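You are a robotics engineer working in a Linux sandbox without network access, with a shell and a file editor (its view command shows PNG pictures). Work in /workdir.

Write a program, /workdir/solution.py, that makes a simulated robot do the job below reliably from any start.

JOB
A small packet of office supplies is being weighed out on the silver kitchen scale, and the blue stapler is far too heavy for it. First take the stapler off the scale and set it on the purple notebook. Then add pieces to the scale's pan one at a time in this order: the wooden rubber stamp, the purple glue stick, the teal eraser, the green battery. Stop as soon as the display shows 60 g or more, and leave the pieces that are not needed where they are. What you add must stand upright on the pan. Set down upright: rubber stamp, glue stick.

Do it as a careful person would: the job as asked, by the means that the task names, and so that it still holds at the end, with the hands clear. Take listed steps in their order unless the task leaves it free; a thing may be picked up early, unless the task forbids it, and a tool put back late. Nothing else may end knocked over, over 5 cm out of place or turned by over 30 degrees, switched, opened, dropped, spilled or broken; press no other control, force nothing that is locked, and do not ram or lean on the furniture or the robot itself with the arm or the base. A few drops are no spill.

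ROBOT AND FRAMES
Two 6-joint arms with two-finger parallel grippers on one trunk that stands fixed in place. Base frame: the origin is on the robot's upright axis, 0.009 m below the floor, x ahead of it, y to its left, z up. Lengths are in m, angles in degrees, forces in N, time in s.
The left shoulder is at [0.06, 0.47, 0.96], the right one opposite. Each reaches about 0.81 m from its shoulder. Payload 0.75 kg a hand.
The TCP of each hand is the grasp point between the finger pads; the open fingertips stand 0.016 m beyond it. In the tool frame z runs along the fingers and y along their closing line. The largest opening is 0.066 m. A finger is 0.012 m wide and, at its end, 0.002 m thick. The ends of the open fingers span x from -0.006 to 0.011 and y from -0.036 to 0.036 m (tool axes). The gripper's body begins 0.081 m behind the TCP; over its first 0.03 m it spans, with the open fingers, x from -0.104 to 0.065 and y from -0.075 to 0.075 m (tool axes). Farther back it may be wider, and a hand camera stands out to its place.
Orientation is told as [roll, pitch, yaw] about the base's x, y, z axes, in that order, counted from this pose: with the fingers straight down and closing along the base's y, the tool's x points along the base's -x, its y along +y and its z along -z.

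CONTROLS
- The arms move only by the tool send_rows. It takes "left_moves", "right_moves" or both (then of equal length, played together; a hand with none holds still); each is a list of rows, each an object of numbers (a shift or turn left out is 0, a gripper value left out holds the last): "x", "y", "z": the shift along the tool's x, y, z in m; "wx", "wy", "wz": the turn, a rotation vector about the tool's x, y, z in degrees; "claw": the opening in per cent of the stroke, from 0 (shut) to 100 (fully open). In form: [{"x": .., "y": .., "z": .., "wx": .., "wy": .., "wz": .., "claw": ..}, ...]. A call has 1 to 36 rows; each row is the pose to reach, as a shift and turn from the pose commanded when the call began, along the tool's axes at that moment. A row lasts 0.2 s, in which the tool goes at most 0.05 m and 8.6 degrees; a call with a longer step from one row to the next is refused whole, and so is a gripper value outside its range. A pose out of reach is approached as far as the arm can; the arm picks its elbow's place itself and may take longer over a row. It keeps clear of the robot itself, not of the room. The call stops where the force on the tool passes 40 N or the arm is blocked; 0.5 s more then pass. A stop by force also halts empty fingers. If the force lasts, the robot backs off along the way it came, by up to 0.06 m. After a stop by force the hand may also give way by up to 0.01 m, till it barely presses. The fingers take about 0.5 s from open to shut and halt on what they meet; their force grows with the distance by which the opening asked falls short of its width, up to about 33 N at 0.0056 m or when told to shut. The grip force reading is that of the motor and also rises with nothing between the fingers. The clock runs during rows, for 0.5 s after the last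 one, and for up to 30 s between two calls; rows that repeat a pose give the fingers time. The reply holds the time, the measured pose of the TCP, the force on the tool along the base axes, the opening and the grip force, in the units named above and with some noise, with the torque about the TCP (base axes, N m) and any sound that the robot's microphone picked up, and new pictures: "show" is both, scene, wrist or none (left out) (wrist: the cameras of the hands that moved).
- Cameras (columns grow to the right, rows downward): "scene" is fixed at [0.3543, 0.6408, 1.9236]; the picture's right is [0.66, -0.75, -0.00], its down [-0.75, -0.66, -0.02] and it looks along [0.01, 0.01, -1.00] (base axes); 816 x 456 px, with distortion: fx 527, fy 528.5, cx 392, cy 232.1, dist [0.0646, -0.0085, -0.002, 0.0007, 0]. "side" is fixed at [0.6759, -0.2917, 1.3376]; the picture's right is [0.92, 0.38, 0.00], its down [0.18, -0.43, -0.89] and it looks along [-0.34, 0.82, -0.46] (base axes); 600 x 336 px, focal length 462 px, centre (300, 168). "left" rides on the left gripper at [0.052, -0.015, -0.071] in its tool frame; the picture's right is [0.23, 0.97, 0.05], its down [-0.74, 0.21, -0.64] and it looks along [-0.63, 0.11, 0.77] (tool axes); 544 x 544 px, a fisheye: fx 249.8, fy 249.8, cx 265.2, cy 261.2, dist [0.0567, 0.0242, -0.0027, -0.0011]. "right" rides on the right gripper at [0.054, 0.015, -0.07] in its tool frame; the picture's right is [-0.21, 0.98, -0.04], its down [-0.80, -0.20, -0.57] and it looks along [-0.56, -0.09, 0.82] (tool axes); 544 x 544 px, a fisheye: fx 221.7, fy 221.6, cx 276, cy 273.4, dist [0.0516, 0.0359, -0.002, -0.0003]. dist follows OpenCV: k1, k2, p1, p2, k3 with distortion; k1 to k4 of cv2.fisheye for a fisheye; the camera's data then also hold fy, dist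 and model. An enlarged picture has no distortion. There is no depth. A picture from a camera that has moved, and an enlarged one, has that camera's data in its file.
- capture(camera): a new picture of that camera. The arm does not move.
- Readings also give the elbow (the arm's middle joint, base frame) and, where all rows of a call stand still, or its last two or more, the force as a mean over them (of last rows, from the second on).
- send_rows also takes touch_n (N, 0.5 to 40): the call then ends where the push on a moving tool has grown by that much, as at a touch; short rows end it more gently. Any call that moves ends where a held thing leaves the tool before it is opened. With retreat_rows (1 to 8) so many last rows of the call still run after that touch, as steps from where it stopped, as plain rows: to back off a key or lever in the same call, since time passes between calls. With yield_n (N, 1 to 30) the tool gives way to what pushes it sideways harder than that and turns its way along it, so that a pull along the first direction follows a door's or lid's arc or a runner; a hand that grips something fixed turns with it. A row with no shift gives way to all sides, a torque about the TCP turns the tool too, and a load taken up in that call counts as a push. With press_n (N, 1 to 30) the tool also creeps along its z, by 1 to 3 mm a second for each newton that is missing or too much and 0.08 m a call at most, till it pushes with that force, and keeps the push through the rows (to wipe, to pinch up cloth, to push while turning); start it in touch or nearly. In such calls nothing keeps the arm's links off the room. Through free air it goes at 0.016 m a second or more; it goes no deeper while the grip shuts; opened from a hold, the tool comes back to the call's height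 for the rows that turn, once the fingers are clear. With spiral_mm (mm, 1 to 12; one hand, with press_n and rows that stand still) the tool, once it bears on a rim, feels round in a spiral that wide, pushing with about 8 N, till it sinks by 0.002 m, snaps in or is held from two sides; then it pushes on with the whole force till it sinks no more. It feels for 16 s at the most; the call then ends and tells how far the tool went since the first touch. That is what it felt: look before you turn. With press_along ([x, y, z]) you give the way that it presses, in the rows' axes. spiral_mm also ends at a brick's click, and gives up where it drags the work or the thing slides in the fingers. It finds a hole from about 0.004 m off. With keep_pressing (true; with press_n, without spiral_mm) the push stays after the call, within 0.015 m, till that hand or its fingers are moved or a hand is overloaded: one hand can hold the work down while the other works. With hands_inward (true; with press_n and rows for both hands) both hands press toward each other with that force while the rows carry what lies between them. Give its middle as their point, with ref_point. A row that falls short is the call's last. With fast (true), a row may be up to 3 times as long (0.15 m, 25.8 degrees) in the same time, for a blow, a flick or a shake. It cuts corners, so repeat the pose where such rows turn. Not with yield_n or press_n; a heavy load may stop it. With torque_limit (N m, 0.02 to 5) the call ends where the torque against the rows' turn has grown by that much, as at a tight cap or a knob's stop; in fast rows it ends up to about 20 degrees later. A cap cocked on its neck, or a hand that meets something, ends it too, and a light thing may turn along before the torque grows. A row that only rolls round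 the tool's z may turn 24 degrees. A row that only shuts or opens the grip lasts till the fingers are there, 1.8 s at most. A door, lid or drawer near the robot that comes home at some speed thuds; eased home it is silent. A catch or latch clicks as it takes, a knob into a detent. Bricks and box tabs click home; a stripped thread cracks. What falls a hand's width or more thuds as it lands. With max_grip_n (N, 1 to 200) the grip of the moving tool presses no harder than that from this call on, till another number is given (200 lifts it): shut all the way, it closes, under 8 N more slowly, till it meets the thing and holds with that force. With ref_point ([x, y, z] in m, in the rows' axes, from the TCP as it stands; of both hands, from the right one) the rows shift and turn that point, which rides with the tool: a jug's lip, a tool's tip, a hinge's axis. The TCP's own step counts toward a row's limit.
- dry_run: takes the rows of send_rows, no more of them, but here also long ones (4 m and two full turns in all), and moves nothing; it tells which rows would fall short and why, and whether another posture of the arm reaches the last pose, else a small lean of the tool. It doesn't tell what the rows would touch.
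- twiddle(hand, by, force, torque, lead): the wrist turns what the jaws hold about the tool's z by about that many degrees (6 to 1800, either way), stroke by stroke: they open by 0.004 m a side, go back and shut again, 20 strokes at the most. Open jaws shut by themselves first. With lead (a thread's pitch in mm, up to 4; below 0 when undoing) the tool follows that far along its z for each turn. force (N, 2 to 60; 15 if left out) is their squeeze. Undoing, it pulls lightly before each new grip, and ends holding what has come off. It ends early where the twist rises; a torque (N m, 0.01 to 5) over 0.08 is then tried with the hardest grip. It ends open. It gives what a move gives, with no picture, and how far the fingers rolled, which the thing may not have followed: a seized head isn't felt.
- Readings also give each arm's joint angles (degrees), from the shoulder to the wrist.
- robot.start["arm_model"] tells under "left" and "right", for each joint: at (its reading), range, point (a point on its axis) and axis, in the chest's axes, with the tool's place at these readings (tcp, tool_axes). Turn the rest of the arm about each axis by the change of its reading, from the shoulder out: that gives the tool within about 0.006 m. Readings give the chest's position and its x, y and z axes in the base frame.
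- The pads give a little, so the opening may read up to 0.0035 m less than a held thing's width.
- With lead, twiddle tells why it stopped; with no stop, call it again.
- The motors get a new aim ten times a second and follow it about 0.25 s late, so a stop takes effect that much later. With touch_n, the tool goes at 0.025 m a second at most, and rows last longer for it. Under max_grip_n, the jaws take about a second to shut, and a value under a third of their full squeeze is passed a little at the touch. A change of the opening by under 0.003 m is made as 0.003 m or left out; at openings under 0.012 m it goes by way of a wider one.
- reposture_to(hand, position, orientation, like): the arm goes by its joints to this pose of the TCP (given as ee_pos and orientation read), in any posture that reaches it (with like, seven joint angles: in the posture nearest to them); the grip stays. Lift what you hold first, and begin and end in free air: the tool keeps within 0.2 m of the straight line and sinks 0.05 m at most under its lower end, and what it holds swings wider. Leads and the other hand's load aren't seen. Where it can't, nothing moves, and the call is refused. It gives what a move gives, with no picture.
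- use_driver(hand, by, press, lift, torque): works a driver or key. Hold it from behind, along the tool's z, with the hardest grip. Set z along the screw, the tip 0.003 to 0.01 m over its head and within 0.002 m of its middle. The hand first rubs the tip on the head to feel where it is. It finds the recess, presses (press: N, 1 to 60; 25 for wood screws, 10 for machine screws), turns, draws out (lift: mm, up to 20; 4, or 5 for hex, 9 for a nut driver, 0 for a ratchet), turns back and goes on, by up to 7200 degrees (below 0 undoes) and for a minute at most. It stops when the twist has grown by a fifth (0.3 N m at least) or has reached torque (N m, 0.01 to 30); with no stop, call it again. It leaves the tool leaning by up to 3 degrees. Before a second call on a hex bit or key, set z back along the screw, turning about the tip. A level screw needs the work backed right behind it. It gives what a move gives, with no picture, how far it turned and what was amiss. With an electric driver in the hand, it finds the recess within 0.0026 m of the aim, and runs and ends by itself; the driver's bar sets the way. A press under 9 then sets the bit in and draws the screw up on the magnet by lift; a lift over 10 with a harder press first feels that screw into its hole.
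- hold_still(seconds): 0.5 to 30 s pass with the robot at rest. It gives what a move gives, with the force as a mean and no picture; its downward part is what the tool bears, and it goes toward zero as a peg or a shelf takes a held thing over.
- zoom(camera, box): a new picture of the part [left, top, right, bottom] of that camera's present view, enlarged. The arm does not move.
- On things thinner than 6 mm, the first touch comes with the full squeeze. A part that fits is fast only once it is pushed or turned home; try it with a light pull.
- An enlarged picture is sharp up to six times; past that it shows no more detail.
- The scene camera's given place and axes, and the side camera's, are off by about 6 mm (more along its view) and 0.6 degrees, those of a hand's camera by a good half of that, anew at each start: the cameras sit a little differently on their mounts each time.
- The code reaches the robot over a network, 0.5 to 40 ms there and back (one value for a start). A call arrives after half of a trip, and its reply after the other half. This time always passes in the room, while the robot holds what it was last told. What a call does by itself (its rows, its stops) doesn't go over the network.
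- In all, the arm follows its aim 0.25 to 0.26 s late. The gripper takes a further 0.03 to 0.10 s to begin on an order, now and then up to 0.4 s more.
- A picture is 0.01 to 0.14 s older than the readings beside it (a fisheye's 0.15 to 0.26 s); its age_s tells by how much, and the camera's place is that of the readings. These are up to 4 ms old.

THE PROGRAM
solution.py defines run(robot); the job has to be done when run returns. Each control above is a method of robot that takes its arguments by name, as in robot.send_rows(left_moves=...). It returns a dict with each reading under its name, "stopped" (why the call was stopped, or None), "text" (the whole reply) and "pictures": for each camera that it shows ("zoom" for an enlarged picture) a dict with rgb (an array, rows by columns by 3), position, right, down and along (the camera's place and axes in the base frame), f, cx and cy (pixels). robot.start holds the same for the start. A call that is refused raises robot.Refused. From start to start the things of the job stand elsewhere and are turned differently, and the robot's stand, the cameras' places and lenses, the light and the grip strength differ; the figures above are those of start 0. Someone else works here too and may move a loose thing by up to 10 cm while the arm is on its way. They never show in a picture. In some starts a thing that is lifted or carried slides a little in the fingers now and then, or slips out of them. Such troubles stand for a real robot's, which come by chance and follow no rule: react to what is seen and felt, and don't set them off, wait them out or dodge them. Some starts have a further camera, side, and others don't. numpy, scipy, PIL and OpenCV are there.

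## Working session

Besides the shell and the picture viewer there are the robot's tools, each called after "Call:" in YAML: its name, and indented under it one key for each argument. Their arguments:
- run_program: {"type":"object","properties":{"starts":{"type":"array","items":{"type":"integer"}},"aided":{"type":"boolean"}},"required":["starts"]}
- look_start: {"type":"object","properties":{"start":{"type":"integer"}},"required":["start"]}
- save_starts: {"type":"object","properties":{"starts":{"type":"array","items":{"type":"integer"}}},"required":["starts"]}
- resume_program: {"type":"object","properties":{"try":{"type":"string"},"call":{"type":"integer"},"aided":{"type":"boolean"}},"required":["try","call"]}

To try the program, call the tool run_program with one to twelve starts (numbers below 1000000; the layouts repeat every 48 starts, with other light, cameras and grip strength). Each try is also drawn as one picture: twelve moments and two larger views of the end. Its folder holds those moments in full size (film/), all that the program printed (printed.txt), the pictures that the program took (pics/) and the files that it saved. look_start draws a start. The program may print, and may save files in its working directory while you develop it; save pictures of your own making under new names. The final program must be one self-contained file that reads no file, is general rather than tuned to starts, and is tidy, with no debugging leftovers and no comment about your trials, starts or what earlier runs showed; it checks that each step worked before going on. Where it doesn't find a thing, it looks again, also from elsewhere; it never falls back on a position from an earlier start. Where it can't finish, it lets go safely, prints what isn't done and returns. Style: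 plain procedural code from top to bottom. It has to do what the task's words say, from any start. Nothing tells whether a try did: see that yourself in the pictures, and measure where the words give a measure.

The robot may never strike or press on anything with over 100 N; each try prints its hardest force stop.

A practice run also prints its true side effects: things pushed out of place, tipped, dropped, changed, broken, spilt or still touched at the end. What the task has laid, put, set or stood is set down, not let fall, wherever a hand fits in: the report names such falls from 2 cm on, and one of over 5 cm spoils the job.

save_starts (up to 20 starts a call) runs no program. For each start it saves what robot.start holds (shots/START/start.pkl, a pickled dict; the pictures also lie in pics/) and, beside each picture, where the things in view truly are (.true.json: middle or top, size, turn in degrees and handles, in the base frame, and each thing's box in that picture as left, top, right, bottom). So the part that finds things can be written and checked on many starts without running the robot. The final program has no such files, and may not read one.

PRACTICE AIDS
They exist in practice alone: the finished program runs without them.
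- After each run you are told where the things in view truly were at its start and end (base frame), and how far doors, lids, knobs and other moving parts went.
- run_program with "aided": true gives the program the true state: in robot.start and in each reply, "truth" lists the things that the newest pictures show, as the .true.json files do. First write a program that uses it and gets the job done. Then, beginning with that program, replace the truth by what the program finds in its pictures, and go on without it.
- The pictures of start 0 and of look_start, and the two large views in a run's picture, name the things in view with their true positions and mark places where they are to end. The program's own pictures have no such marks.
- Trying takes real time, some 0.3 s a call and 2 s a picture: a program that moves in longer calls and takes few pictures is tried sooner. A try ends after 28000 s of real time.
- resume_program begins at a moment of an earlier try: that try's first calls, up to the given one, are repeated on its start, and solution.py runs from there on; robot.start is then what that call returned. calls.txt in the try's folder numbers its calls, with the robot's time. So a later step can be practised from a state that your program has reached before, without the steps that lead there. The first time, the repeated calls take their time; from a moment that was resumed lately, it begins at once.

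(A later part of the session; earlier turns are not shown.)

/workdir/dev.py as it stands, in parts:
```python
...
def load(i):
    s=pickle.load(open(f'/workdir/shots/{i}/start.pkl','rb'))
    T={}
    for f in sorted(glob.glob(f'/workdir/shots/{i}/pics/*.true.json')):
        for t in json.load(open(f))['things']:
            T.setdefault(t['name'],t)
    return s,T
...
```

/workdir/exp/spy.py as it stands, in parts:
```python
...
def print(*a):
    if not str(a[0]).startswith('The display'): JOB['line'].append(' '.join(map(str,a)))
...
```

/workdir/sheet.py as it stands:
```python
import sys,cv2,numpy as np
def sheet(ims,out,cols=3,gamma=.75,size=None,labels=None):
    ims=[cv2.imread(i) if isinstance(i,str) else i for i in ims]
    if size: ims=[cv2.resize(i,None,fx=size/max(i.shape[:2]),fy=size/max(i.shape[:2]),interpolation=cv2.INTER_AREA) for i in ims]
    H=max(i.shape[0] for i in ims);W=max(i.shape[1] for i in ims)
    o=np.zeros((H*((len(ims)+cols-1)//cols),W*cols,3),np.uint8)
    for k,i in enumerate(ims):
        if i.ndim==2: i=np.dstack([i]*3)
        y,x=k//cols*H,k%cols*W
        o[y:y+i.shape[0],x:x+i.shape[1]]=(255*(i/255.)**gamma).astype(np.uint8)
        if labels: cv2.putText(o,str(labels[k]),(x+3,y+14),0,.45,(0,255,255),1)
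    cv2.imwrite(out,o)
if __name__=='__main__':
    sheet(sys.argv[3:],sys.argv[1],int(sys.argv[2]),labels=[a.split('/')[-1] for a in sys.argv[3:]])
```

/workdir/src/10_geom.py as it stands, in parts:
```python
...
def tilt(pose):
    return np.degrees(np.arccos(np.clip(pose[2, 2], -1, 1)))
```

```bash
cd /workdir && cat src/20_shapes.py src/30_camera.py; cat exp/spy.py dev.py; cat tmp/cand.py tmp/collect.py tmp/bench.py; ls runs/025_start162 runs/025_start162/pics | head -120
```

```text
# ---------------------------------------------------------------- shapes
# A shape is a list of convex parts. Sizes are given in mm from the middle of the foot.


def part(colour, points):
    points = np.asarray(points, float) / 1000
    hull = ConvexHull(points)
    points = points[hull.vertices]
    middle = (points.min(0) + points.max(0)) / 2
    return {"colour": colour, "points": points, "planes": np.unique(hull.equations.round(6), axis=0),
            "middle": middle, "radius": np.linalg.norm(points - middle, axis=1).max()}


def slab(colour, length, width, low, high, corner=0.5, x=0, y=0):
    arc = np.radians([0, 30, 60, 90] if corner > 1 else [45])
    return part(colour, [(x + i * (length / 2 - corner + corner * np.cos(a)),
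                          y + j * (width / 2 - corner + corner * np.sin(a)), z)
                         for i in (-1, 1) for j in (-1, 1) for a in arc for z in (low, high)])


def lathe(colour, profile, x=0, y=0):
    return part(colour, [(x + r * np.cos(a), y + r * np.sin(a), z)
                         for r, z in profile for a in np.radians(np.arange(0, 360, 22.5))])


def prism(colour, width, profile, rounding=0):
    ball = rounding * unit(np.indices((3, 3, 3)).reshape(3, -1).T - 1)
    return part(colour, np.vstack([ball + (i * (width / 2 - rounding), y, z) for y, z in profile for i in (-1, 1)]))


SHAPES = {
    "scale": [slab("steel", 168, 218, 17, 18, 18),
              slab("display", 60, 24, 18, 18.4, y=-86),
              lathe("black", [(9, 18), (9, 20)], x=55, y=-86),
              slab(None, 168, 218, 0, 17, 18)],
    "notebook": [slab("purple", 148, 210, 12, 13, 4), slab(None, 146, 208, 0, 12)],
    "stapler": [prism("blue", 31, [(-66.5, 38), (-66.5, 52.5), (-22, 52.5), (67.5, 38.5), (67.5, 37.5)], 3.5),
                prism("blue", 38, [(-75, 0), (-75, 2), (-62, 7), (75, 7.5), (75, 0)]),
                slab(None, 22, 32, 55, 56.2, y=-42),
                prism(None, 20, [(-63, 21), (-63, 35), (66, 35), (66, 21)]),
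                prism(None, 29, [(35, 10), (55, 32), (73, 32), (74, 10)])],
    "stamp": [lathe("wood", [(7.2, 36), (12.5, 50), (15.6, 57), (16.1, 63), (14.6, 69), (10, 74), (4, 77.5)]),
              lathe("wood", [(8.5, 15), (7.2, 36)]),
              slab("wood", 62, 30.5, 4, 15, 3),
              slab(None, 58, 27, 0, 4)],
    "glue stick": [lathe("cap top", [(12.2, 92), (12.2, 93), (10.5, 96), (5, 97)]),
                   lathe("cap wall", [(12.2, 58), (12.2, 92)]),
                   lathe("white", [(12, 0), (12, 58)]),
                   lathe("trim", [(12.1, 15), (12.1, 18)])],
    "eraser": [slab("teal", 39, 22.5, 0, 12, x=-10), slab("white", 62, 21.5, 0, 11.5)],
    "battery": [lathe("green", [(7.2, 0), (7.2, 49.5)])],
}
CORNERS = {name: np.vstack([piece["points"] for piece in shape]) for name, shape in SHAPES.items()}

# The ways in which each thing can rest on a flat top, with its middle over the origin.
RESTS = {name: [np.eye(4)] for name in SHAPES}
RESTS["stapler"] += [shift(z=0.019) @ turn("y", side) @ shift(z=-0.025) for side in (-95, 95)]
RESTS["stamp"] += [shift(z=0.016) @ turn("x", 90) @ shift(z=-0.035), shift(z=0.024) @ turn("y", 108) @ shift(z=-0.035)]
RESTS["glue stick"] += [shift(z=0.0122) @ turn("y", 90) @ shift(z=-0.048)]
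RESTS["battery"] += [shift(z=0.0072) @ turn("y", 90) @ shift(z=-0.025)]


def box_points(name, spacing=0.025):
    """Points spread through a thing's box."""
    box = zip(CORNERS[name].min(0), CORNERS[name].max(0))
    sides = [np.linspace(low, high, int((high - low) / spacing) + 2) for low, high in box]
    return np.stack(np.meshgrid(*sides), -1).reshape(-1, 3)


def solid_points(name):
    """Points spread closely through the thing itself."""
    points = box_points(name, 0.003)
    outside = [(points @ piece["planes"][:, :3].T + piece["planes"][:, 3]).max(1) for piece in SHAPES[name]]
    return points[np.min(outside, 0) < 0.0005]


SOLID = {name: solid_points(name) for name in SHAPES}
SPARSE = {name: SOLID[name][KDTree(SOLID[name]).query(box_points(name))[1]] for name in SHAPES}


def fingers(opening):
    """The two fingers in the tool's axes, with the links behind them that hide the view."""
    inward = (66 - 1000 * opening) / 2
    blade = [(-1.1, 32.5, 15.3), (8.5, 32.5, 15.3), (-1.1, 34.3, 15.3), (8.5, 34.3, 15.3),
             (-15.5, 36.4, -25), (16, 36.4, -25), (-16, 48.6, -25), (17.7, 48.6, -25)]
    link = [(x, y, z) for x in (-30, 26) for y in (37, 56 + inward) for z in (-22, -62)]
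    return [part(colour, (np.array(points) + [0, -inward, 0.3 * inward]) * [1, side, 1])
            for side in (-1, 1) for colour, points in (("black", blade), (None, link))]


# ---------------------------------------------------------------- cameras


def make_view(picture, camera=None):
    """A picture with its camera's pose and its colours as brightness and two ratios, in logs."""
    view = dict(picture, camera=camera)
    axes = np.array([picture["right"], picture["down"], picture["along"]]).T
    view["pose"] = view["given"] = frame(Rotation.from_matrix(axes).as_matrix(), picture["position"])
    logs = np.log(cv2.GaussianBlur(picture["rgb"].astype(np.float32), (0, 0), 0.7) + 8)
    view["colours"] = np.dstack([logs.mean(2), logs[..., 0] - logs[..., 1], logs[..., 2] - logs[..., 1]])
    return view


def project(view, points):
    x, y, z = np.moveaxis(apply(inverse(view["pose"]), points), -1, 0)
    if view.get("model") == "fisheye":
        r = np.hypot(x, y) + 1e-12
        angle = np.minimum(np.arctan2(r, z), 1.7)
        gain = angle * np.polyval([*view["dist"][::-1], 1], angle ** 2) / r
        u, v = x * gain, y * gain
    else:
        k1, k2, p1, p2, k3 = view.get("dist", np.zeros(5))
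        x, y = x / np.maximum(z, 1e-3), y / np.maximum(z, 1e-3)
        rr = np.minimum(x * x + y * y, 2.0)
        gain = np.polyval([k3, k2, k1, 1], rr)
        u = x * gain + 2 * p1 * x * y + p2 * (rr + 2 * x * x)
        v = y * gain + 2 * p2 * x * y + p1 * (rr + 2 * y * y)
    return np.stack([view["cx"] + view["f"] * u, view["cy"] + view.get("fy", view["f"]) * v], -1)


def in_picture(view, pixels, margin=2):
    rows, columns = view["rgb"].shape[:2]
    inside = ((pixels >= margin) & (pixels <= [columns - 1 - margin, rows - 1 - margin])).all(-1)
    if view.get("model") == "fisheye":
        inside &= np.linalg.norm(pixels - [view["cx"], view["cy"]], axis=-1) < 1.12 * view["f"] - margin
    return inside


def sample(image, pixels):
    pixels = np.asarray(pixels, np.float32)
    if pixels.ndim == 2:
        return sample(image, pixels[None])[0]
    return cv2.remap(image, pixels, None, cv2.INTER_LINEAR, borderMode=cv2.BORDER_REPLICATE)


def first_hit(piece, pose, eye, targets):
    """Where rays from the eye enter a convex part, as a share of the way to their targets."""
    eye = apply(inverse(pose), eye)
    rays = apply(inverse(pose), targets) - eye
    hit = np.full(len(rays), np.inf)
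    to_middle = piece["middle"] - eye
    near = to_middle @ to_middle - (unit(rays) @ to_middle) ** 2 < piece["radius"] ** 2
    if near.any():
        slope = rays[near] @ piece["planes"][:, :3].T + 1e-15
        share = -(piece["planes"][:, :3] @ eye + piece["planes"][:, 3]) / slope
        enter = np.where(slope < 0, share, -np.inf).max(1)
        leave = np.where(slope > 0, share, np.inf).min(1)
        hit[near] = np.where((enter < leave) & (enter > 0), enter, np.inf)
    return hit


def silhouette(piece, eye, spacing):
    """Points along a part's outline as the eye sees it, and the outward direction at each."""
    rays = piece["points"] - eye
    ahead = unit(unit(rays).mean(0))
    depth = rays @ ahead
    if depth.min() < 0.005:
        return np.zeros((0, 3)), np.zeros((0, 3))
    across = unit(np.cross(ahead, np.eye(3)[np.abs(ahead).argmin()]))
    flat = np.stack([rays @ across, rays @ np.cross(ahead, across)], 1) / depth[:, None]
    ring = rays[cv2.convexHull(flat.astype(np.float32), returnPoints=False)[:, 0]]
    following = np.roll(ring, -1, 0)
    ends = np.r_[0, np.cumsum(np.linalg.norm(unit(following) - unit(ring), axis=1))]
    count = int(np.clip(ends[-1] / spacing, 16, 90))
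    place = np.interp((np.arange(count) + 0.5) / count * ends[-1], ends, np.arange(len(ends)))
    edge = place.astype(int)
    outward = unit(np.cross(following, ring))
    return eye + ring[edge] + (following - ring)[edge] * (place - edge)[:, None], outward[edge]


def colour_from(piece, pose, eye):
    """A part's colour. The glossy cap is all purple from the side; from above, its wall mirrors the desk."""
    if piece["colour"] in ("cap top", "cap wall") and unit(apply(inverse(pose), eye) - 0.075 * UP)[2] < 0.87:
        return "purple"
    return piece["colour"]


def outline(view, bodies, screens=()):
    """The visible outline of bodies (pairs of shape and pose): points, outward directions, colours."""
    eye = view["pose"][:3, 3]
    parts = [(piece, pose) for shape, pose in bodies for piece in shape]
    points, outward, owner = [np.zeros((0, 3))], [np.zeros((0, 3))], []
    for index, (piece, pose) in enumerate(parts):
        if piece["colour"]:
            spots, normals = silhouette(piece, apply(inverse(pose), eye), 4 / view["f"])
            points.append(apply(pose, spots))
            outward.append(normals @ pose[:3, :3].T)
            owner += [index] * len(spots)
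    points, outward, owner = np.vstack(points), np.vstack(outward), np.array(owner, int)
    parts += [(piece, pose) for shape, pose in screens for piece in shape]
    colours = np.array([colour_from(piece, pose, eye) for piece, pose in parts], object)
    keep = in_picture(view, project(view, points))
    points, outward, owner = points[keep], outward[keep], owner[keep]
    aside = outward * np.linalg.norm(points - eye, axis=1, keepdims=True) * 1.5 / view["f"]
    probes = np.vstack([points - aside, points + aside])
    hits = np.array([first_hit(piece, pose, eye, probes) for piece, pose in parts])
    inside, outside = np.split(hits, 2, axis=1)
    keep = (colours[inside.argmin(0)] == colours[owner]) & (outside.min(0) > 0.99)
    keep &= np.isinf(outside.min(0)) | (colours[outside.argmin(0)] != colours[owner])
    return points[keep], outward[keep], colours[owner[keep]]




import pickle, traceback
LOG=[]; TXT=[]; JOB={}
def say(*a): TXT.append('%3d '%len(LOG)+' '.join(str(x) for x in a))
def mm(v): return (np.asarray(v)*1000).round().astype(int)
class Spy:
    def __init__(s,r): s.r=r; s.start=r.start; s.Refused=r.Refused; s.tag=''
    def __getattr__(s,n):
        def f(**k):
            r=getattr(s.r,n)(**k); LOG.append((s.tag,n,k,r))
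            if r.get('stopped') or 'out of reach' in r['text']: print('STOP',len(LOG)-1,s.tag,(r['stopped'] or 'reach')[:40]); say('STOP',r['stopped'])
            return r
        return f
def snap(job):
    return {'things':dict(job['things']),'level':job['level'],'left':dict(job['left']),'right':dict(job['right'])}
def hook(name,after=None,tag=False):
    f=globals()[name]
    def g(*a,**k):
        if tag: old=JOB['spy'].tag; JOB['spy'].tag=name
        before=snap(a[0]) if name in('look','refit_held') else None
        r=f(*a,**k)
        if before: LOG[-1][3]['before_'+name]=before; LOG[-1][3]['args_'+name]=a[1:] if name=='look' else None
        if tag: JOB['spy'].tag=old
        if after: after(r,*a)
        return r
    globals()[name]=g
def _look(v,job,h,*a):
    v['score']=agreement(v,bodies_of(job,[job[h]['holds']]),hand_bodies(job[h]),faint=.3)
    LOG[-1][3].update(state=snap(job),view={k:v[k] for k in('pose','desk','grey','score')}); arm=job[h]
    say('look',h[0],'%.2f'%v['score'],mm(arm['offset'][:3,3]),np.degrees(difference(np.eye(4),arm['twist'])[3:]).round().astype(int))
def _refit(r,job,h,v):
    if r: JOB['line'].append('doubt@%d'%len(LOG))
    r=[agreement(v,hand_bodies(a)[1:],hand_bodies(a)[:1]) for a in(LOG[-1][3]['before_refit_held'][h],job[h])]
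    LOG[-1][3].update(state=snap(job)); arm=job[h]; Q=true_pose(arm)@arm['held']; d=difference(LOG[-1][3]['before_refit_held'][h]['held'],arm['held'])
    TXT[-1]+=' held %.2f %.2f/%.2f tilt %.0f h %.0f o %.1f'%(arm['match'],*r,tilt(Q),1000*(Q[2,3]-job['level']),1000*arm['opening'])+(' SLID %s %s'%(mm(d[:3]),np.degrees(d[3:]).round()) if np.abs(d).max()>1e-6 else '')
    if arm['holds']:
        sup='notebook' if arm['holds']=='stapler' else 'scale'; B=[(SHAPES[sup],job['things'][sup])]; S=hand_bodies(arm)+bodies_of(job,[sup,arm['holds']])
        TXT[-1]+=' sup %.2f/%d'%(agreement(v,B,S),len(outline(v,B,S)[0]))
    if np.abs(d).max()>1e-6: JOB['line'].append('s%.0f/%.0f'%(1000*np.linalg.norm(d[:3]),np.degrees(np.linalg.norm(d[3:]))))
def _refine(r,v,n,*a): JOB['last']=r[1]
def _sight(r,job,h,v,n): TXT[-1]+=' sight %s %.2f %s'%(n,JOB['last'],None if r is None else mm((r-job['things'][n])[:2,3]))
def _survey(r,job,needed):
    LOG[-1][3].update(survey=snap(job),clutter=job.get('clutter'),bare=job.get('bare'),scene={k:job['scene'][k] for k in('desk','grey')})
    say('survey',r,'L%.3f'%job['level'],JOB.pop('sc',''),' '.join('%s%s%s'%(n[:5],mm(p[:2,3]),'' if tilt(p)<9 else 'L') for n,p in job['things'].items()))
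def _match(r,job,v,n,pl): JOB['sc']=JOB.get('sc','')+'%s%.0f '%(n[0]+n[3],100*r[1]); LOG[-1][3].update(match=(n,pl,r))
def _plan(b,job,n,sup):
    say('PLAN',n,b and '%s c%.1f lean %.0f to %s'%(b['hand'],b['cost'],180-tilt(b['route'][0]),mm((b['route'][-1]@b['held'])[:3,3])))
    JOB['line'].append('%s %s'%(n[:5],b and '%s%.0f'%(b['hand'][0],b['cost'])))
def _flag(name):
    def f(r,*a):
        if not r: say('FAIL',name); JOB['line'].append('X%s@%d'%(name,len(LOG)))
    return f
def _lower(r,job,h,goal): g=1000*(job[h]['pose'][2,3]-goal[2,3]); say('lowered gap %.1f'%g); JOB['line'].append('g%.0f'%g)
hook('look',_look); hook('refit_held',_refit); hook('refine',_refine); hook('sight',_sight); hook('survey',_survey,True); hook('match',_match); hook('plan',_plan)
hook('take',_flag('take'),True); hook('carry',_flag('carry'),True); hook('set_down',None,True); hook('lower',_lower,True); hook('let_go',None,True); hook('park',None,True)
hook('view_from_hand',lambda r,*a: JOB['line'].append('HANDVIEW'),True)
hook('weigh',lambda r,*a: (say('weigh',r),JOB['line'].append('=%s |'%r)),True)
_run=run; _print=print
def print(*a):
    if not str(a[0]).startswith('The display'): JOB['line'].append(' '.join(map(str,a)))
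def run(robot):
    if 'scene' not in (robot.start.get('pictures') or {}): robot.start['pictures']=robot.capture(camera='scene')['pictures']
    JOB.update(spy=Spy(robot),line=[]); LOG.append(('start','start',{},robot.start))
    try: _run(JOB['spy'])
    finally:
        _print(' '.join(JOB['line'])); open('trace.txt','w').write('\n'.join(TXT)); pickle.dump(LOG,open('log.pkl','wb'))
import pickle, json, glob, numpy as np
def load(i):
    s=pickle.load(open(f'/workdir/shots/{i}/start.pkl','rb'))
    T={}
    for f in sorted(glob.glob(f'/workdir/shots/{i}/pics/*.true.json')):
        for t in json.load(open(f))['things']:
            T.setdefault(t['name'],t)
    return s,T
import cv2
from sheet import sheet
np.set_printoptions(precision=3,suppress=True,linewidth=200)
for _f in sorted(glob.glob('/workdir/src/*.py')): exec(compile(open(_f).read(),_f,'exec'))
NAMES={'kitchen scale':'scale','notebook':'notebook','stapler':'stapler','rubber stamp':'stamp','glue stick':'glue stick','eraser':'eraser','battery':'battery'}
def true_poses(T):
    out={}
    for k,n in NAMES.items():
        if k not in T: continue
        t=T[k]; P=shift(*t['centre'][:2],t['foot_top_z'][0])@turn('z',t['yaw'])
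        if n=='battery': P=shift(*t['centre'])@turn('z',t['yaw'])@turn('x',90)@shift(z=-.025)
        if n=='notebook': P=P@shift(x=.0035)
        out[n]=P
    if 'scale' not in out and 'stapler' in out: out['scale']=out['stapler']@shift(y=-.018,z=-.018)
    return out
def draw(view,bodies,screens=(),img=None,col=(0,255,255),k=1):
    if img is None: img=cv2.resize(np.ascontiguousarray(view['rgb'][...,::-1]),None,fx=k,fy=k,interpolation=cv2.INTER_CUBIC)
    P,N,C=outline(view,bodies,screens)
    for u in project(view,P): cv2.circle(img,tuple((((u+.5)*k-.5)*16).astype(int).tolist()),16,col,-1,cv2.LINE_AA,4)
    return img
from dev import *
import sys
for a in sys.argv[1:]:
    run,idx=a.split(':'); d=sorted(glob.glob(f'runs/*{run}'))[-1]; L=pickle.load(open(d+'/log.pkl','rb')); i=int(idx)-1
    r=L[i][3]; name,place,_=r['match']
    S=next(x[3] for x in L[i:] if 'survey' in x[3]); job=dict(S['survey']); order=list(SHAPES); job['things']={a:b for a,b in job['things'].items() if order.index(a)<order.index(name)}
    z=make_view(r['pictures']['zoom']); classify(z,**S['scene'])
    print(a,name,place)
    for c,p in guesses(job,z,name,place):
        q,s=refine(z,name,p,bodies_of(job),3); print('  cover %.2f tilt %.0f'%(c,tilt(p)),p[:3,3],'score %.2f'%s)
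from dev import *
out=[]
for d in sorted(glob.glob('runs/0[12]*')):
    try: L=pickle.load(open(d+'/log.pkl','rb'))
    except Exception: continue
    seen=[]
    for i,(t,m,k,r) in enumerate(L):
        if 'match' not in r or k.get('camera')!='scene': continue
        name,place,(p,sc)=r['match']
        S=next((x[3] for x in L[i:] if 'survey' in x[3]),None)
        if S is None or 'scene' not in S or name not in ('stamp','glue stick','stapler') or name not in S['survey']['things']: continue
        final=S['survey']['things'][name]
        if np.linalg.norm(apply(final,SHAPES[name][0]['middle'])[:2]-place[:2])>0.04: continue
        if any(n==name and np.abs(f-final)[:3,3].max()<0.004 for n,f in seen): continue
        seen.append((name,final)); order=list(SHAPES)
        job={'level':S['survey']['level'],'things':{a:b for a,b in S['survey']['things'].items() if order.index(a)<order.index(name)}}
        out.append(dict(tag='%s:%d'%(d[5:8]+d[-4:].replace('t','_'),i+1),name=name,place=place,final=final,job=job,pic=r['pictures']['zoom'],scene=S['scene']))
pickle.dump(out,open('tmp/matches.pkl','wb')); print(len(out),{n:sum(o['name']==n for o in out) for n in SHAPES})
from dev import *
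import sys
name=sys.argv[1]; rows=[]
for o in pickle.load(open('tmp/matches.pkl','rb')):
    if o['name']!=name: continue
    z=make_view(o['pic']); classify(z,**o['scene']); job=o['job']; screens=bodies_of(job); fits=[]
    for cover,pose in guesses(job,z,name,o['place']):
        pose, score = refine(z, name, pose, screens, 3)
        for _ in range(2):
            resting = settled(job, name, pose, z["pose"][:3, 3])
            if np.abs(resting - pose).max() > 1e-4: pose, score = refine(z, name, resting, screens, 3)
        whole = agreement(z, [(SHAPES[name], pose)], screens, faint=1.0)
        fits.append((whole+2*cover-0.1*(tilt(pose)>45),tilt(pose),whole,cover))
    up=max([f for f in fits if f[1]<9],default=(0,0,0,0)); ly=max([f for f in fits if f[1]>=9],default=(0,0,0,0))
    isup=tilt(o['final'])<9
    rows.append(((up[0]-ly[0])*(1 if isup else -1),o['tag'],'UP' if isup else 'L%d'%tilt(o['final']),'up w%.2f c%.2f'%up[2:],'other t%d w%.2f c%.2f'%ly[1:]))
rows.sort()
for r in rows[:int(sys.argv[2])]: print('%.2f'%r[0],*r[1:])
print(len(rows),'median',np.median([r[0] for r in rows]))
runs/025_start162:
calls.txt
film
film.png
log.pkl
pics
printed.txt
solution.py
trace.txt

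runs/025_start162/pics:
000_left.json
000_left.png
000_right.json
000_right.png
000_scene.json
000_scene.png
000_side.json
000_side.png
004_scene.json
004_scene.png
005_zoom.json
005_zoom.png
006_zoom.json
006_zoom.png
007_zoom.json
007_zoom.png
008_zoom.json
008_zoom.png
009_zoom.json
009_zoom.png
010_zoom.json
010_zoom.png
011_zoom.json
011_zoom.png
012_zoom.json
012_zoom.png
013_zoom.json
013_zoom.png
014_zoom.json
014_zoom.png
017_right.json
017_right.png
019_right.json
019_right.png
021_right.json
021_right.png
025_right.json
025_right.png
027_right.json
027_right.png
029_right.json
029_right.png
032_right.json
032_right.png
034_right.json
034_right.png
036_right.json
036_right.png
039_right.json
039_right.png
049_scene.json
049_scene.png
050_zoom.json
050_zoom.png
051_zoom.json
051_zoom.png
052_zoom.json
052_zoom.png
053_zoom.json
053_zoom.png
054_zoom.json
054_zoom.png
055_zoom.json
055_zoom.png
056_zoom.json
056_zoom.png
057_zoom.json
057_zoom.png
060_right.json
060_right.png
062_right.json
062_right.png
064_right.json
064_right.png
068_right.json
068_right.png
070_right.json
070_right.png
073_right.json
073_right.png
075_right.json
075_right.png
077_right.json
077_right.png
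080_right.json
080_right.png
082_right.json
082_right.png
094_scene.json
094_scene.png
095_zoom.json
095_zoom.png
096_zoom.json
096_zoom.png
097_zoom.json
097_zoom.png
098_zoom.json
098_zoom.png
099_zoom.json
099_zoom.png
100_zoom.json
100_zoom.png
101_zoom.json
101_zoom.png
102_zoom.json
102_zoom.png
105_right.json
105_right.png
107_right.json
```

```bash
cd /workdir && cat > tmp/ls162.py <<'E'
from dev import *
L=pickle.load(open('runs/025_start162/log.pkl','rb'))
for i,(t,n,k,r) in enumerate(L):
    if 'match' in r and r['match'][0]=='stamp':
        p=r['match'][2][0]
        print(i+1,r['match'][1],None if p is None else (p[:3,3],round(tilt(p))),r['match'][2][1])
E
python -c "exec(open('tmp/ls162.py').read())"
```

```text
10 [ 0.235 -0.03   0.807] (array([ 0.242, -0.027,  0.75 ]), 0) 0.8571428571428571
47 [ 0.242 -0.027  0.807] (array([ 0.242, -0.027,  0.75 ]), 0) 0.8282828282828283
85 [ 0.526 -0.085  0.825] (array([ 0.525, -0.086,  0.768]), 0) 0.6639344262295082
123 [ 0.525 -0.086  0.825] (array([ 0.495, -0.1  ,  0.803]), 108) 0.4336283185840708
124 [ 0.53  -0.085  0.807] (array([ 0.495, -0.099,  0.803]), 108) 0.4336283185840708
125 [ 0.775 -0.04   0.807] None 0.0
126 [0.77  0.055 0.807] None 0.0
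127 [ 0.605 -0.3    0.807] None 0.0
138 [ 0.525 -0.086  0.825] (array([ 0.495, -0.1  ,  0.803]), 108) 0.5
139 [ 0.53  -0.085  0.807] (array([ 0.495, -0.099,  0.803]), 108) 0.4424778761061947
140 [ 0.775 -0.04   0.807] None 0.0
141 [0.77  0.055 0.807] None 0.0
142 [ 0.605 -0.295  0.807] None 0.0
```

```bash
cd /workdir && python masks.py 162:85,123,138 && python -c "exec(open('tmp/cand.py').read())" start162:85 start162:123 start162:138
```

```text
162 85 desk [ 4.638  0.175 -0.385] grey [ 3.741  0.041 -0.023] d-g [ 0.133 -0.361] scene d-g [ 0.133 -0.361]
162 123 desk [ 4.63   0.174 -0.384] grey [ 3.744  0.043 -0.023] d-g [ 0.132 -0.361] scene d-g [ 0.132 -0.361]
162 138 desk [ 4.63   0.174 -0.384] grey [ 3.744  0.043 -0.023] d-g [ 0.132 -0.361] scene d-g [ 0.132 -0.361]
start162:85 stamp [ 0.526 -0.085  0.825]
  cover 1.00 tilt 0 [ 0.525 -0.087  0.768] score 0.66
  cover 1.00 tilt 0 [ 0.525 -0.087  0.768] score 0.64
  cover 0.80 tilt 90 [ 0.498 -0.093  0.784] score 0.46
start162:123 stamp [ 0.525 -0.086  0.825]
  cover 0.85 tilt 0 [ 0.529 -0.085  0.768] score 0.43
  cover 0.85 tilt 0 [ 0.529 -0.085  0.768] score 0.38
  cover 0.88 tilt 90 [ 0.49  -0.085  0.784] score 0.49
  cover 1.00 tilt 108 [ 0.494 -0.105  0.803] score 0.43
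start162:138 stamp [ 0.525 -0.086  0.825]
  cover 0.84 tilt 0 [ 0.529 -0.084  0.768] score 0.37
  cover 0.84 tilt 0 [ 0.529 -0.084  0.768] score 0.40
  cover 0.87 tilt 90 [ 0.49  -0.085  0.784] score 0.51
  cover 1.00 tilt 108 [ 0.494 -0.105  0.803] score 0.50
```

View /workdir/tmp/a.png

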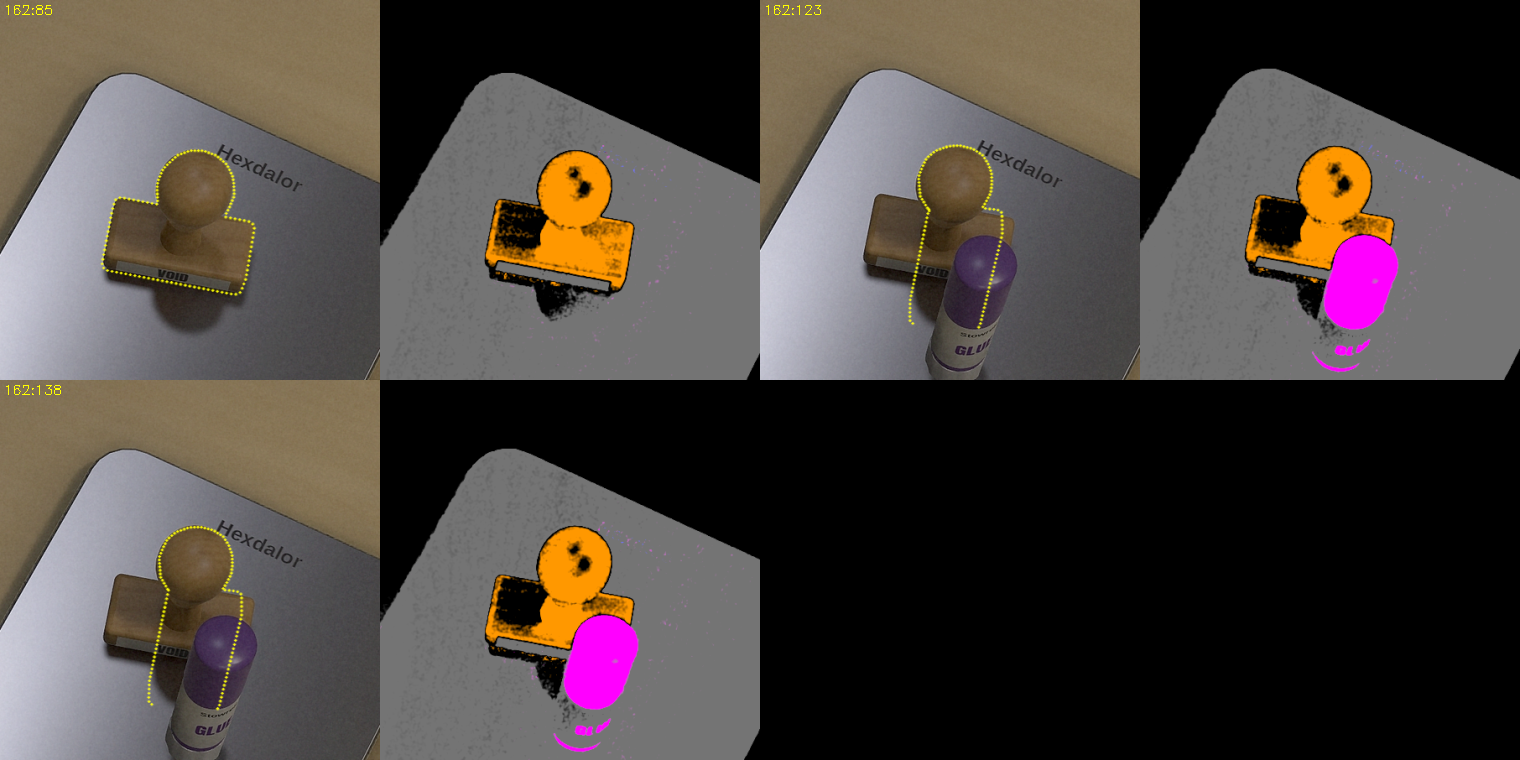

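```bash
cd /workdir && cat src/10_geom.py | head -40; grep -n "PIECES\|SHAPES\b" src/*.py | grep -v "SHAPES\[" ; cat src/70_plan.py
```

```text
from itertools import product

import cv2
import numpy as np
from scipy import ndimage
from scipy.spatial import ConvexHull, KDTree
from scipy.spatial.transform import Rotation

PIECES = ["stamp", "glue stick", "eraser", "battery"]
SUPPORTS = ["scale", "notebook"]
ENOUGH = 60

# ---------------------------------------------------------------- poses

UP = np.array([0.0, 0.0, 1.0])
COMPASS = np.array([(np.cos(angle), np.sin(angle), 0) for angle in np.radians(np.arange(0, 360, 22.5))])


def shift(x=0.0, y=0.0, z=0.0):
    pose = np.eye(4)
    pose[:3, 3] = x, y, z
    return pose


def turn(axis, degrees):
    i, j = {"x": (1, 2), "y": (2, 0), "z": (0, 1)}[axis]
    c, s = np.cos(np.radians(degrees)), np.sin(np.radians(degrees))
    pose = np.eye(4)
    pose[i, i], pose[i, j], pose[j, i], pose[j, j] = c, -s, s, c
    return pose


def frame(axes, origin):
    pose = np.eye(4)
    pose[:3, :3], pose[:3, 3] = axes, origin
    return pose


def inverse(pose):
    return frame(pose[:3, :3].T, -pose[:3, :3].T @ pose[:3, 3])
src/10_geom.py:9:PIECES = ["stamp", "glue stick", "eraser", "battery"]
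src/20_shapes.py:31:SHAPES = {
src/20_shapes.py:53:CORNERS = {name: np.vstack([piece["points"] for piece in shape]) for name, shape in SHAPES.items()}
src/20_shapes.py:56:RESTS = {name: [np.eye(4)] for name in SHAPES}
src/20_shapes.py:77:SOLID = {name: solid_points(name) for name in SHAPES}
src/20_shapes.py:78:SPARSE = {name: SOLID[name][KDTree(SOLID[name]).query(box_points(name))[1]] for name in SHAPES}
src/88_survey.py:87:        for name in SHAPES:
src/95_run.py:41:            if len(steps) > len(PIECES):
src/95_run.py:43:            steps.append((PIECES[len(steps) - 1], "scale"))
# ---------------------------------------------------------------- planning

PAN = shift(y=0.018, z=0.018)
PAN_HALF = np.array([0.073, 0.070])
COVER = shift(z=0.013)
COVER_HALF = np.array([0.074, 0.105])
PAD = shift(x=-0.003)
CLEARANCE, LOOK_HEIGHT = 0.018, 0.11
HOPELESS = 30.0

# Points on the open hand in the tool's axes (mm), each with the room that it needs below it.
HAND_POINTS = np.array(
    [(x, y, 15, 1) for x in (-1, 9) for y in (-35, -17, 17, 35)]
    + [(x, y, -25, 5) for x in (-17, 17) for y in (-49, -25, 25, 49)]
    + [(x, y, -60, 10) for x in (-30, 26) for y in (-58, 58)]
    + [(62, y, -62, 12) for y in (-22, 0, 22)]
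    + [(x, y, -81, 12) for x in (-70, -35, 0, 35, 65) for y in (-75, -50, -25, 0, 25, 50, 75)]
    + [(x, y, z, 12) for x in (-104, 65) for y in (-40, -13, 13, 40) for z in (-85, -111, -135)]
    + [(x, y, z, 12) for x in (-50, 50) for y in (-30, 0, 30) for z in (-160, -190, -220)]) / 1000


def grasps_of(name, lying):
    """The tool's poses on a thing with their costs, and the turns of the thing that are alike to the fingers."""
    if name == "stapler":
        grasps = [(hand_pose((0, -0.0003 * lean, 0.032 if lying else 0.038), 90 + askew, lean) @ PAD, abs(askew) / 8)
                  for lean in (0, 15, 25, 35, 43, 50, 56) for askew in (-14, -7, 0, 7, 14)]
        if lying:
            return [(inverse(rest) @ turn("z", end) @ grasp, 2 * cost)
                    for rest in RESTS[name][1:] for end in (0, 180) for grasp, cost in grasps], (0,)
        return grasps, (0, 180)
    if name == "eraser":
        return [(hand_pose((-0.0002 * lean, 0, 0.019 - 0.00005 * lean), 0, lean) @ PAD, 0)
                for lean in (0, 15, 25, 35, 42)], (0, 180)
    heights = {"stamp": [0.058], "glue stick": [0.066, 0.036] if lying else [0.066], "battery": [0.042]}[name]
    yaws, alike = (range(0, 180, 30), (0, 180)) if name == "stamp" else ((0,), range(0, 360, 15))
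    leans, backs = (range(-130, 140, 10), (0.003, 0.011)) if lying else (range(0, 70, 10), (0.003,))
    return [(hand_pose((0, 0, height), yaw, lean) @ shift(z=-back) @ PAD, 60 * back + 40 * (heights[0] - height))
            for height, yaw, lean, back in product(heights, yaws, leans, backs)], alike


def footprint(points):
    covered = np.zeros(PLAN_SIZE, np.uint8)
    return cv2.fillConvexPoly(covered, cv2.convexHull(cells_of(points)[:, ::-1].copy()), 1) > 0


def height_maps(job, name):
    """The top of whatever stands round one thing, widened by a tight and by a generous margin."""
    heights = np.where(TRUNK, TRUNK_TOP, job["clutter"] + job["level"])
    for shape, pose in bodies_of(job, without=[name]):
        for piece in shape:
            points = apply(pose, piece["points"])
            heights = np.maximum(heights, footprint(points) * points[:, 2].max())
    own = ndimage.binary_dilation(footprint(apply(job["things"][name], box_points(name))))
    ground = level_under(job, name, at_height(PLAN, job["level"]))
    discs = [cv2.getStructuringElement(cv2.MORPH_ELLIPSE, (size, size)) for size in (5, 11)]
    return [np.where(own, ground, cv2.dilate(heights, disc)) for disc in discs]


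def surely_desk(job):
    """The cells among the things, and the bare ones near them that are well away from any edge."""
    among = footprint(np.vstack([apply(pose, CORNERS[name]) for name, pose in job["things"].items()]))
    away = CELL * ndimage.distance_transform_edt(~among)
    return among | ((away < 0.1) & ndimage.binary_erosion(job["bare"] | (away < 0.02), iterations=6))


def overlap(heights, poses, points):
    """How far the points, riding on each pose, reach below the tops of things."""
    places = points[:, :3] @ np.swapaxes(poses[:, :3, :3], 1, 2) + poses[:, None, :3, 3]
    cells = cells_of(places)
    return (heights[cells[..., 0], cells[..., 1]] + points[:, 3] - places[..., 2]).max(1)


def crowding(maps, poses, points, weights):
    return sum(weight * np.interp(overlap(heights, poses, points), (0, 0.012, 0.06), (0, 1, 1.6))
               for heights, weight in zip(maps, weights))


def body_points(name, room):
    """A few points all over a thing, in the form of HAND_POINTS."""
    return np.insert(SPARSE[name], 3, room, axis=1)


def awkwardness(job, maps, hand, poses):
    """The cost of tool poses: for stretch, for joints near their ends, and for lack of room round the hand."""
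    costs = np.full(len(poses), np.inf)
    wrists = wrist_of(hand, poses)
    reach = np.linalg.norm(wrists, axis=1)
    able = (reach < 0.58) & (np.hypot(*wrists[:, :2].T) > 0.15)
    able &= (poses[:, 2, 2] < -0.3) & (np.abs(poses[:, 2, 1]) < 0.6)
    if able.any():
        poses, reach, joints = poses[able], reach[able], np.abs(joints_for(hand, poses[able]))
        lean = np.degrees(np.arccos(np.clip(-poses[:, 2, 2], -1, 1)))
        costs[able] = (np.interp(reach, (0.17, 0.25, 0.48, 0.54, 0.56, 0.58), (3, 0, 0, 0.6, 1.5, 5))
                       + np.interp(lean, (0, 30, 45, 60, 72), (0, 0.15, 0.4, 1.2, 3))
                       + np.interp(np.abs(poses[:, 2, 1]), (0.14, 0.2, 0.6), (0, 1, 3))
                       + np.interp(joints[:, 1], (73, 80), (0, 5))
                       + np.interp(joints[:, 3], (0, 100, 150, 170), (0, 0.3, 1.5, 99))
                       + np.interp(joints[:, 4], (5, 12, 22, 105, 118, 124), (99, 2, 0, 0, 2, 99))
                       + np.interp(joints[:, 5], (0, 150, 172), (0, 0.4, 99))
                       + crowding(maps, poses, HAND_POINTS, (12, 2))
                       + 99 * (overlap(maps[0], poses, HAND_POINTS) > 0.012)
                       + 99 * (overlap(np.full(PLAN_SIZE, job["level"]), poses, HAND_POINTS) > 0.004))
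    return costs


def placings(job, maps, name, support):
    """Poses for a thing on the notebook, the scale's pan or the desk, with their costs."""
    now = job["things"][name]
    rests = [np.eye(4)]
    if tilt(now) > 45 and support != "scale":
        lying = max(RESTS[name], key=lambda rest: abs(rest[2, :3] @ now[2, :3]))
        rests += [lying, lying @ turn("z", 180)]
    if support == "desk":
        spots = [shift(now[0, 3] + x, now[1, 3] + y, job["level"])
                 for x in np.arange(-0.33, 0.16, 0.03) for y in np.arange(-0.3, 0.31, 0.03)]
    else:
        top = job["things"][support] @ (PAN if support == "scale" else COVER)
        spots = [top @ shift(x, y) for x in np.linspace(-0.045, 0.045, 7) for y in np.linspace(-0.045, 0.045, 7)]
    turns = np.array([turn("z", yaw) @ rest for rest in rests for yaw in range(0, 360, 15)])
    poses = (np.array(spots)[:, None] @ turns).reshape(-1, 4, 4)
    points = body_points(name, -0.002)
    cells = cells_of(np.linspace(now[:3, 3], poses[:, :3, 3], 30))
    costs = (crowding(maps, poses, points, (40, 2)) + 2 * np.linalg.norm(poses[:, :3, 3] - now[:3, 3], axis=1)
             + 10 * np.maximum(maps[1][cells[..., 0], cells[..., 1]].max(0) - job["level"] - 0.02, 0))
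    if support == "desk":
        costs += 99 * (overlap(np.where(surely_desk(job), 0, np.inf), poses, points) > 0)
    else:
        local = inverse(top) @ poses
        extent = np.abs(box_points(name) @ np.swapaxes(local[:, :2, :3], 1, 2) + local[:, None, :2, 3]).max(1)
        if support == "scale":
            costs += np.interp((extent - PAN_HALF).max(1), (-0.02, -0.01, -0.005, 0), (0, 0.3, 1, 99))
            costs += np.interp(np.hypot(*local[:, :2, 3].T), (0.03, 0.045, 0.065), (0, 0.5, 3))
            eye, display = job["eye"], apply(job["things"]["scale"], SHAPES["scale"][1]["middle"])
            sight = display + np.linspace(0, points[:, 2].max(), 5)[:, None] * (eye - display) / (eye - display)[2]
            costs += 3 * (np.linalg.norm(poses[:, None, :2, 3] - sight[:, :2], axis=2).min(1) < 0.04)
            if name == "stamp" and "glue stick" in job["things"]:
                costs += 50 * (0.045 + local[:, :2, 3] @ unit((inverse(top) @ job["things"]["glue stick"])[:2, 3]))
        else:
            costs += np.interp((extent - COVER_HALF).max(1), (-0.012, 0.004, 0.02), (0, 1, 10))
            costs += 12 * np.hypot(*local[:, :2, 3].T)
    return poses[costs < 10], costs[costs < 10]


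def turning(take, puts):
    """A cost that grows with the turn from one tool pose to each of the others."""
    return 0.3 * (3 - (puts[:, :3, :3] * take[:3, :3]).sum((1, 2)))


def cramp(hand, poses):
    """The cost of passing through tool poses: for the wrist's spin, and for coming near the arm's limits."""
    joints, wrists = joints_for(hand, poses), wrist_of(hand, poses)
    if np.linalg.norm(wrists, axis=1).max() > 0.587 or np.hypot(*wrists[:, :2].T).min() < 0.14:
        return np.inf
    return (np.abs(np.diff(joints[:, [3, 5]], axis=0)).sum() / 250 + 99 * (np.abs(joints[:, [3, 5]]).max() > 172)
            + np.interp(joints[:, 4].min(), (6, 12, 20), (99, 1.5, 0))
            + np.interp(joints[:, 4].max(), (118, 124), (0, 99)))


def raised(heights, poses, name, held):
    """Tool poses, lifted just so far that the hand and the held thing clear what is below them."""
    needed = np.maximum(overlap(heights, poses @ held, body_points(name, CLEARANCE)),
                        overlap(heights, poses, HAND_POINTS))
    return np.array([shift(z=rise) for rise in ndimage.maximum_filter1d(needed, 5, mode="nearest")]) @ poses


def route(job, maps, name, hand, take, put):
    """The lowest easy way for the tool from take to put, round what stands between them, and its cost."""
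    gap, held = difference(take, put), inverse(take) @ job["things"][name]
    shares = np.linspace(0, 1, int(max(np.linalg.norm(gap[:3]) / 0.012, np.linalg.norm(gap[3:]) / 0.08)) + 3)
    straight, aside = np.array([between(take, put, share) for share in shares]), unit(np.cross(UP, gap[:3]))
    down = np.array([shift(z=height) for height in np.linspace(LOOK_HEIGHT, 0, 6)])
    options = []
    for bow in np.linspace(-0.15, 0.15, 11):
        poses = np.array([shift(*(aside * bow * np.sin(np.pi * share))) for share in shares]) @ straight
        lifted = raised(maps[0], poses, name, held)
        rises = (raised(maps[1], poses, name, held) + lifted - 2 * poses)[:, 2, 3] / 2 - CLEARANCE
        options.append((cramp(hand, np.concatenate([down @ take, lifted, down[::-1] @ put]))
                        + 15 * rises.max() + 15 * rises.mean() + 3 * abs(bow), poses))
    return min(options, key=lambda option: option[0])


def cheapest(job, maps, name, options, best):
    """The way that costs least with its route, of the best so far and options (cost, hand, take, put)."""
    for cost, hand, take, put in sorted(options, key=lambda option: option[0])[:40]:
        if cost + 0.5 < best["cost"]:
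            extra, poses = route(job, maps, name, hand, take, put)
            if cost + extra < best["cost"]:
                best = {"cost": cost + extra, "hand": hand, "route": poses, "held": inverse(take) @ job["things"][name]}
    return best


def plan(job, name, support):
    """The best hand, grasp and route for a thing; only as far as the desk where no one grasp serves both ends."""
    maps = height_maps(job, name)
    grasps, alike = grasps_of(name, tilt(job["things"][name]) > 45)
    starts = np.array([job["things"][name] @ turn("z", yaw) for yaw in alike])
    goals, goal_costs = placings(job, maps, name, support)
    if not len(goals):
        return None
    holds, options = [], []
    for hand in SHOULDERS:
        for grasp, extra in grasps:
            taking = awkwardness(job, maps, hand, starts @ grasp) + extra
            for missed in job["missed"]:
                taking += 2.0 * (np.linalg.norm((starts @ grasp - missed) * [1, 1, 1, 10], axis=(1, 2)) < 0.3)
            setting = awkwardness(job, maps, hand, goals @ grasp) + goal_costs
            take = starts[taking.argmin()] @ grasp
            if min(taking.min(), setting.min()) < HOPELESS:
                holds.append((hand, grasp, take, taking.min(), setting.min() + extra))
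                total = taking.min() + setting + turning(take, goals @ grasp)
                options.append((total.min(), hand, take, goals[total.argmin()] @ grasp))
    best = direct = cheapest(job, maps, name, options, {"cost": HOPELESS})
    stops, stop_costs = placings(job, maps, name, "desk") if best["cost"] > 6 else ([], [])
    if len(stops) and holds:
        halts = [awkwardness(job, maps, hand, stops @ grasp) for hand, grasp, *_ in holds]
        onward = np.min([halt + hold[4] for halt, hold in zip(halts, holds)], 0)
        options, detour = [], 3.5 * (1 + job["halted"].count(name))
        for halt, (hand, grasp, take, taking, _) in zip(halts, holds):
            total = detour + taking + halt + stop_costs + onward + turning(take, stops @ grasp)
            options.append((total.min(), hand, take, stops[total.argmin()] @ grasp))
        best = cheapest(job, maps, name, options, best)
    return dict(best, maps=maps, direct=best is direct) if best["cost"] < HOPELESS else None
```

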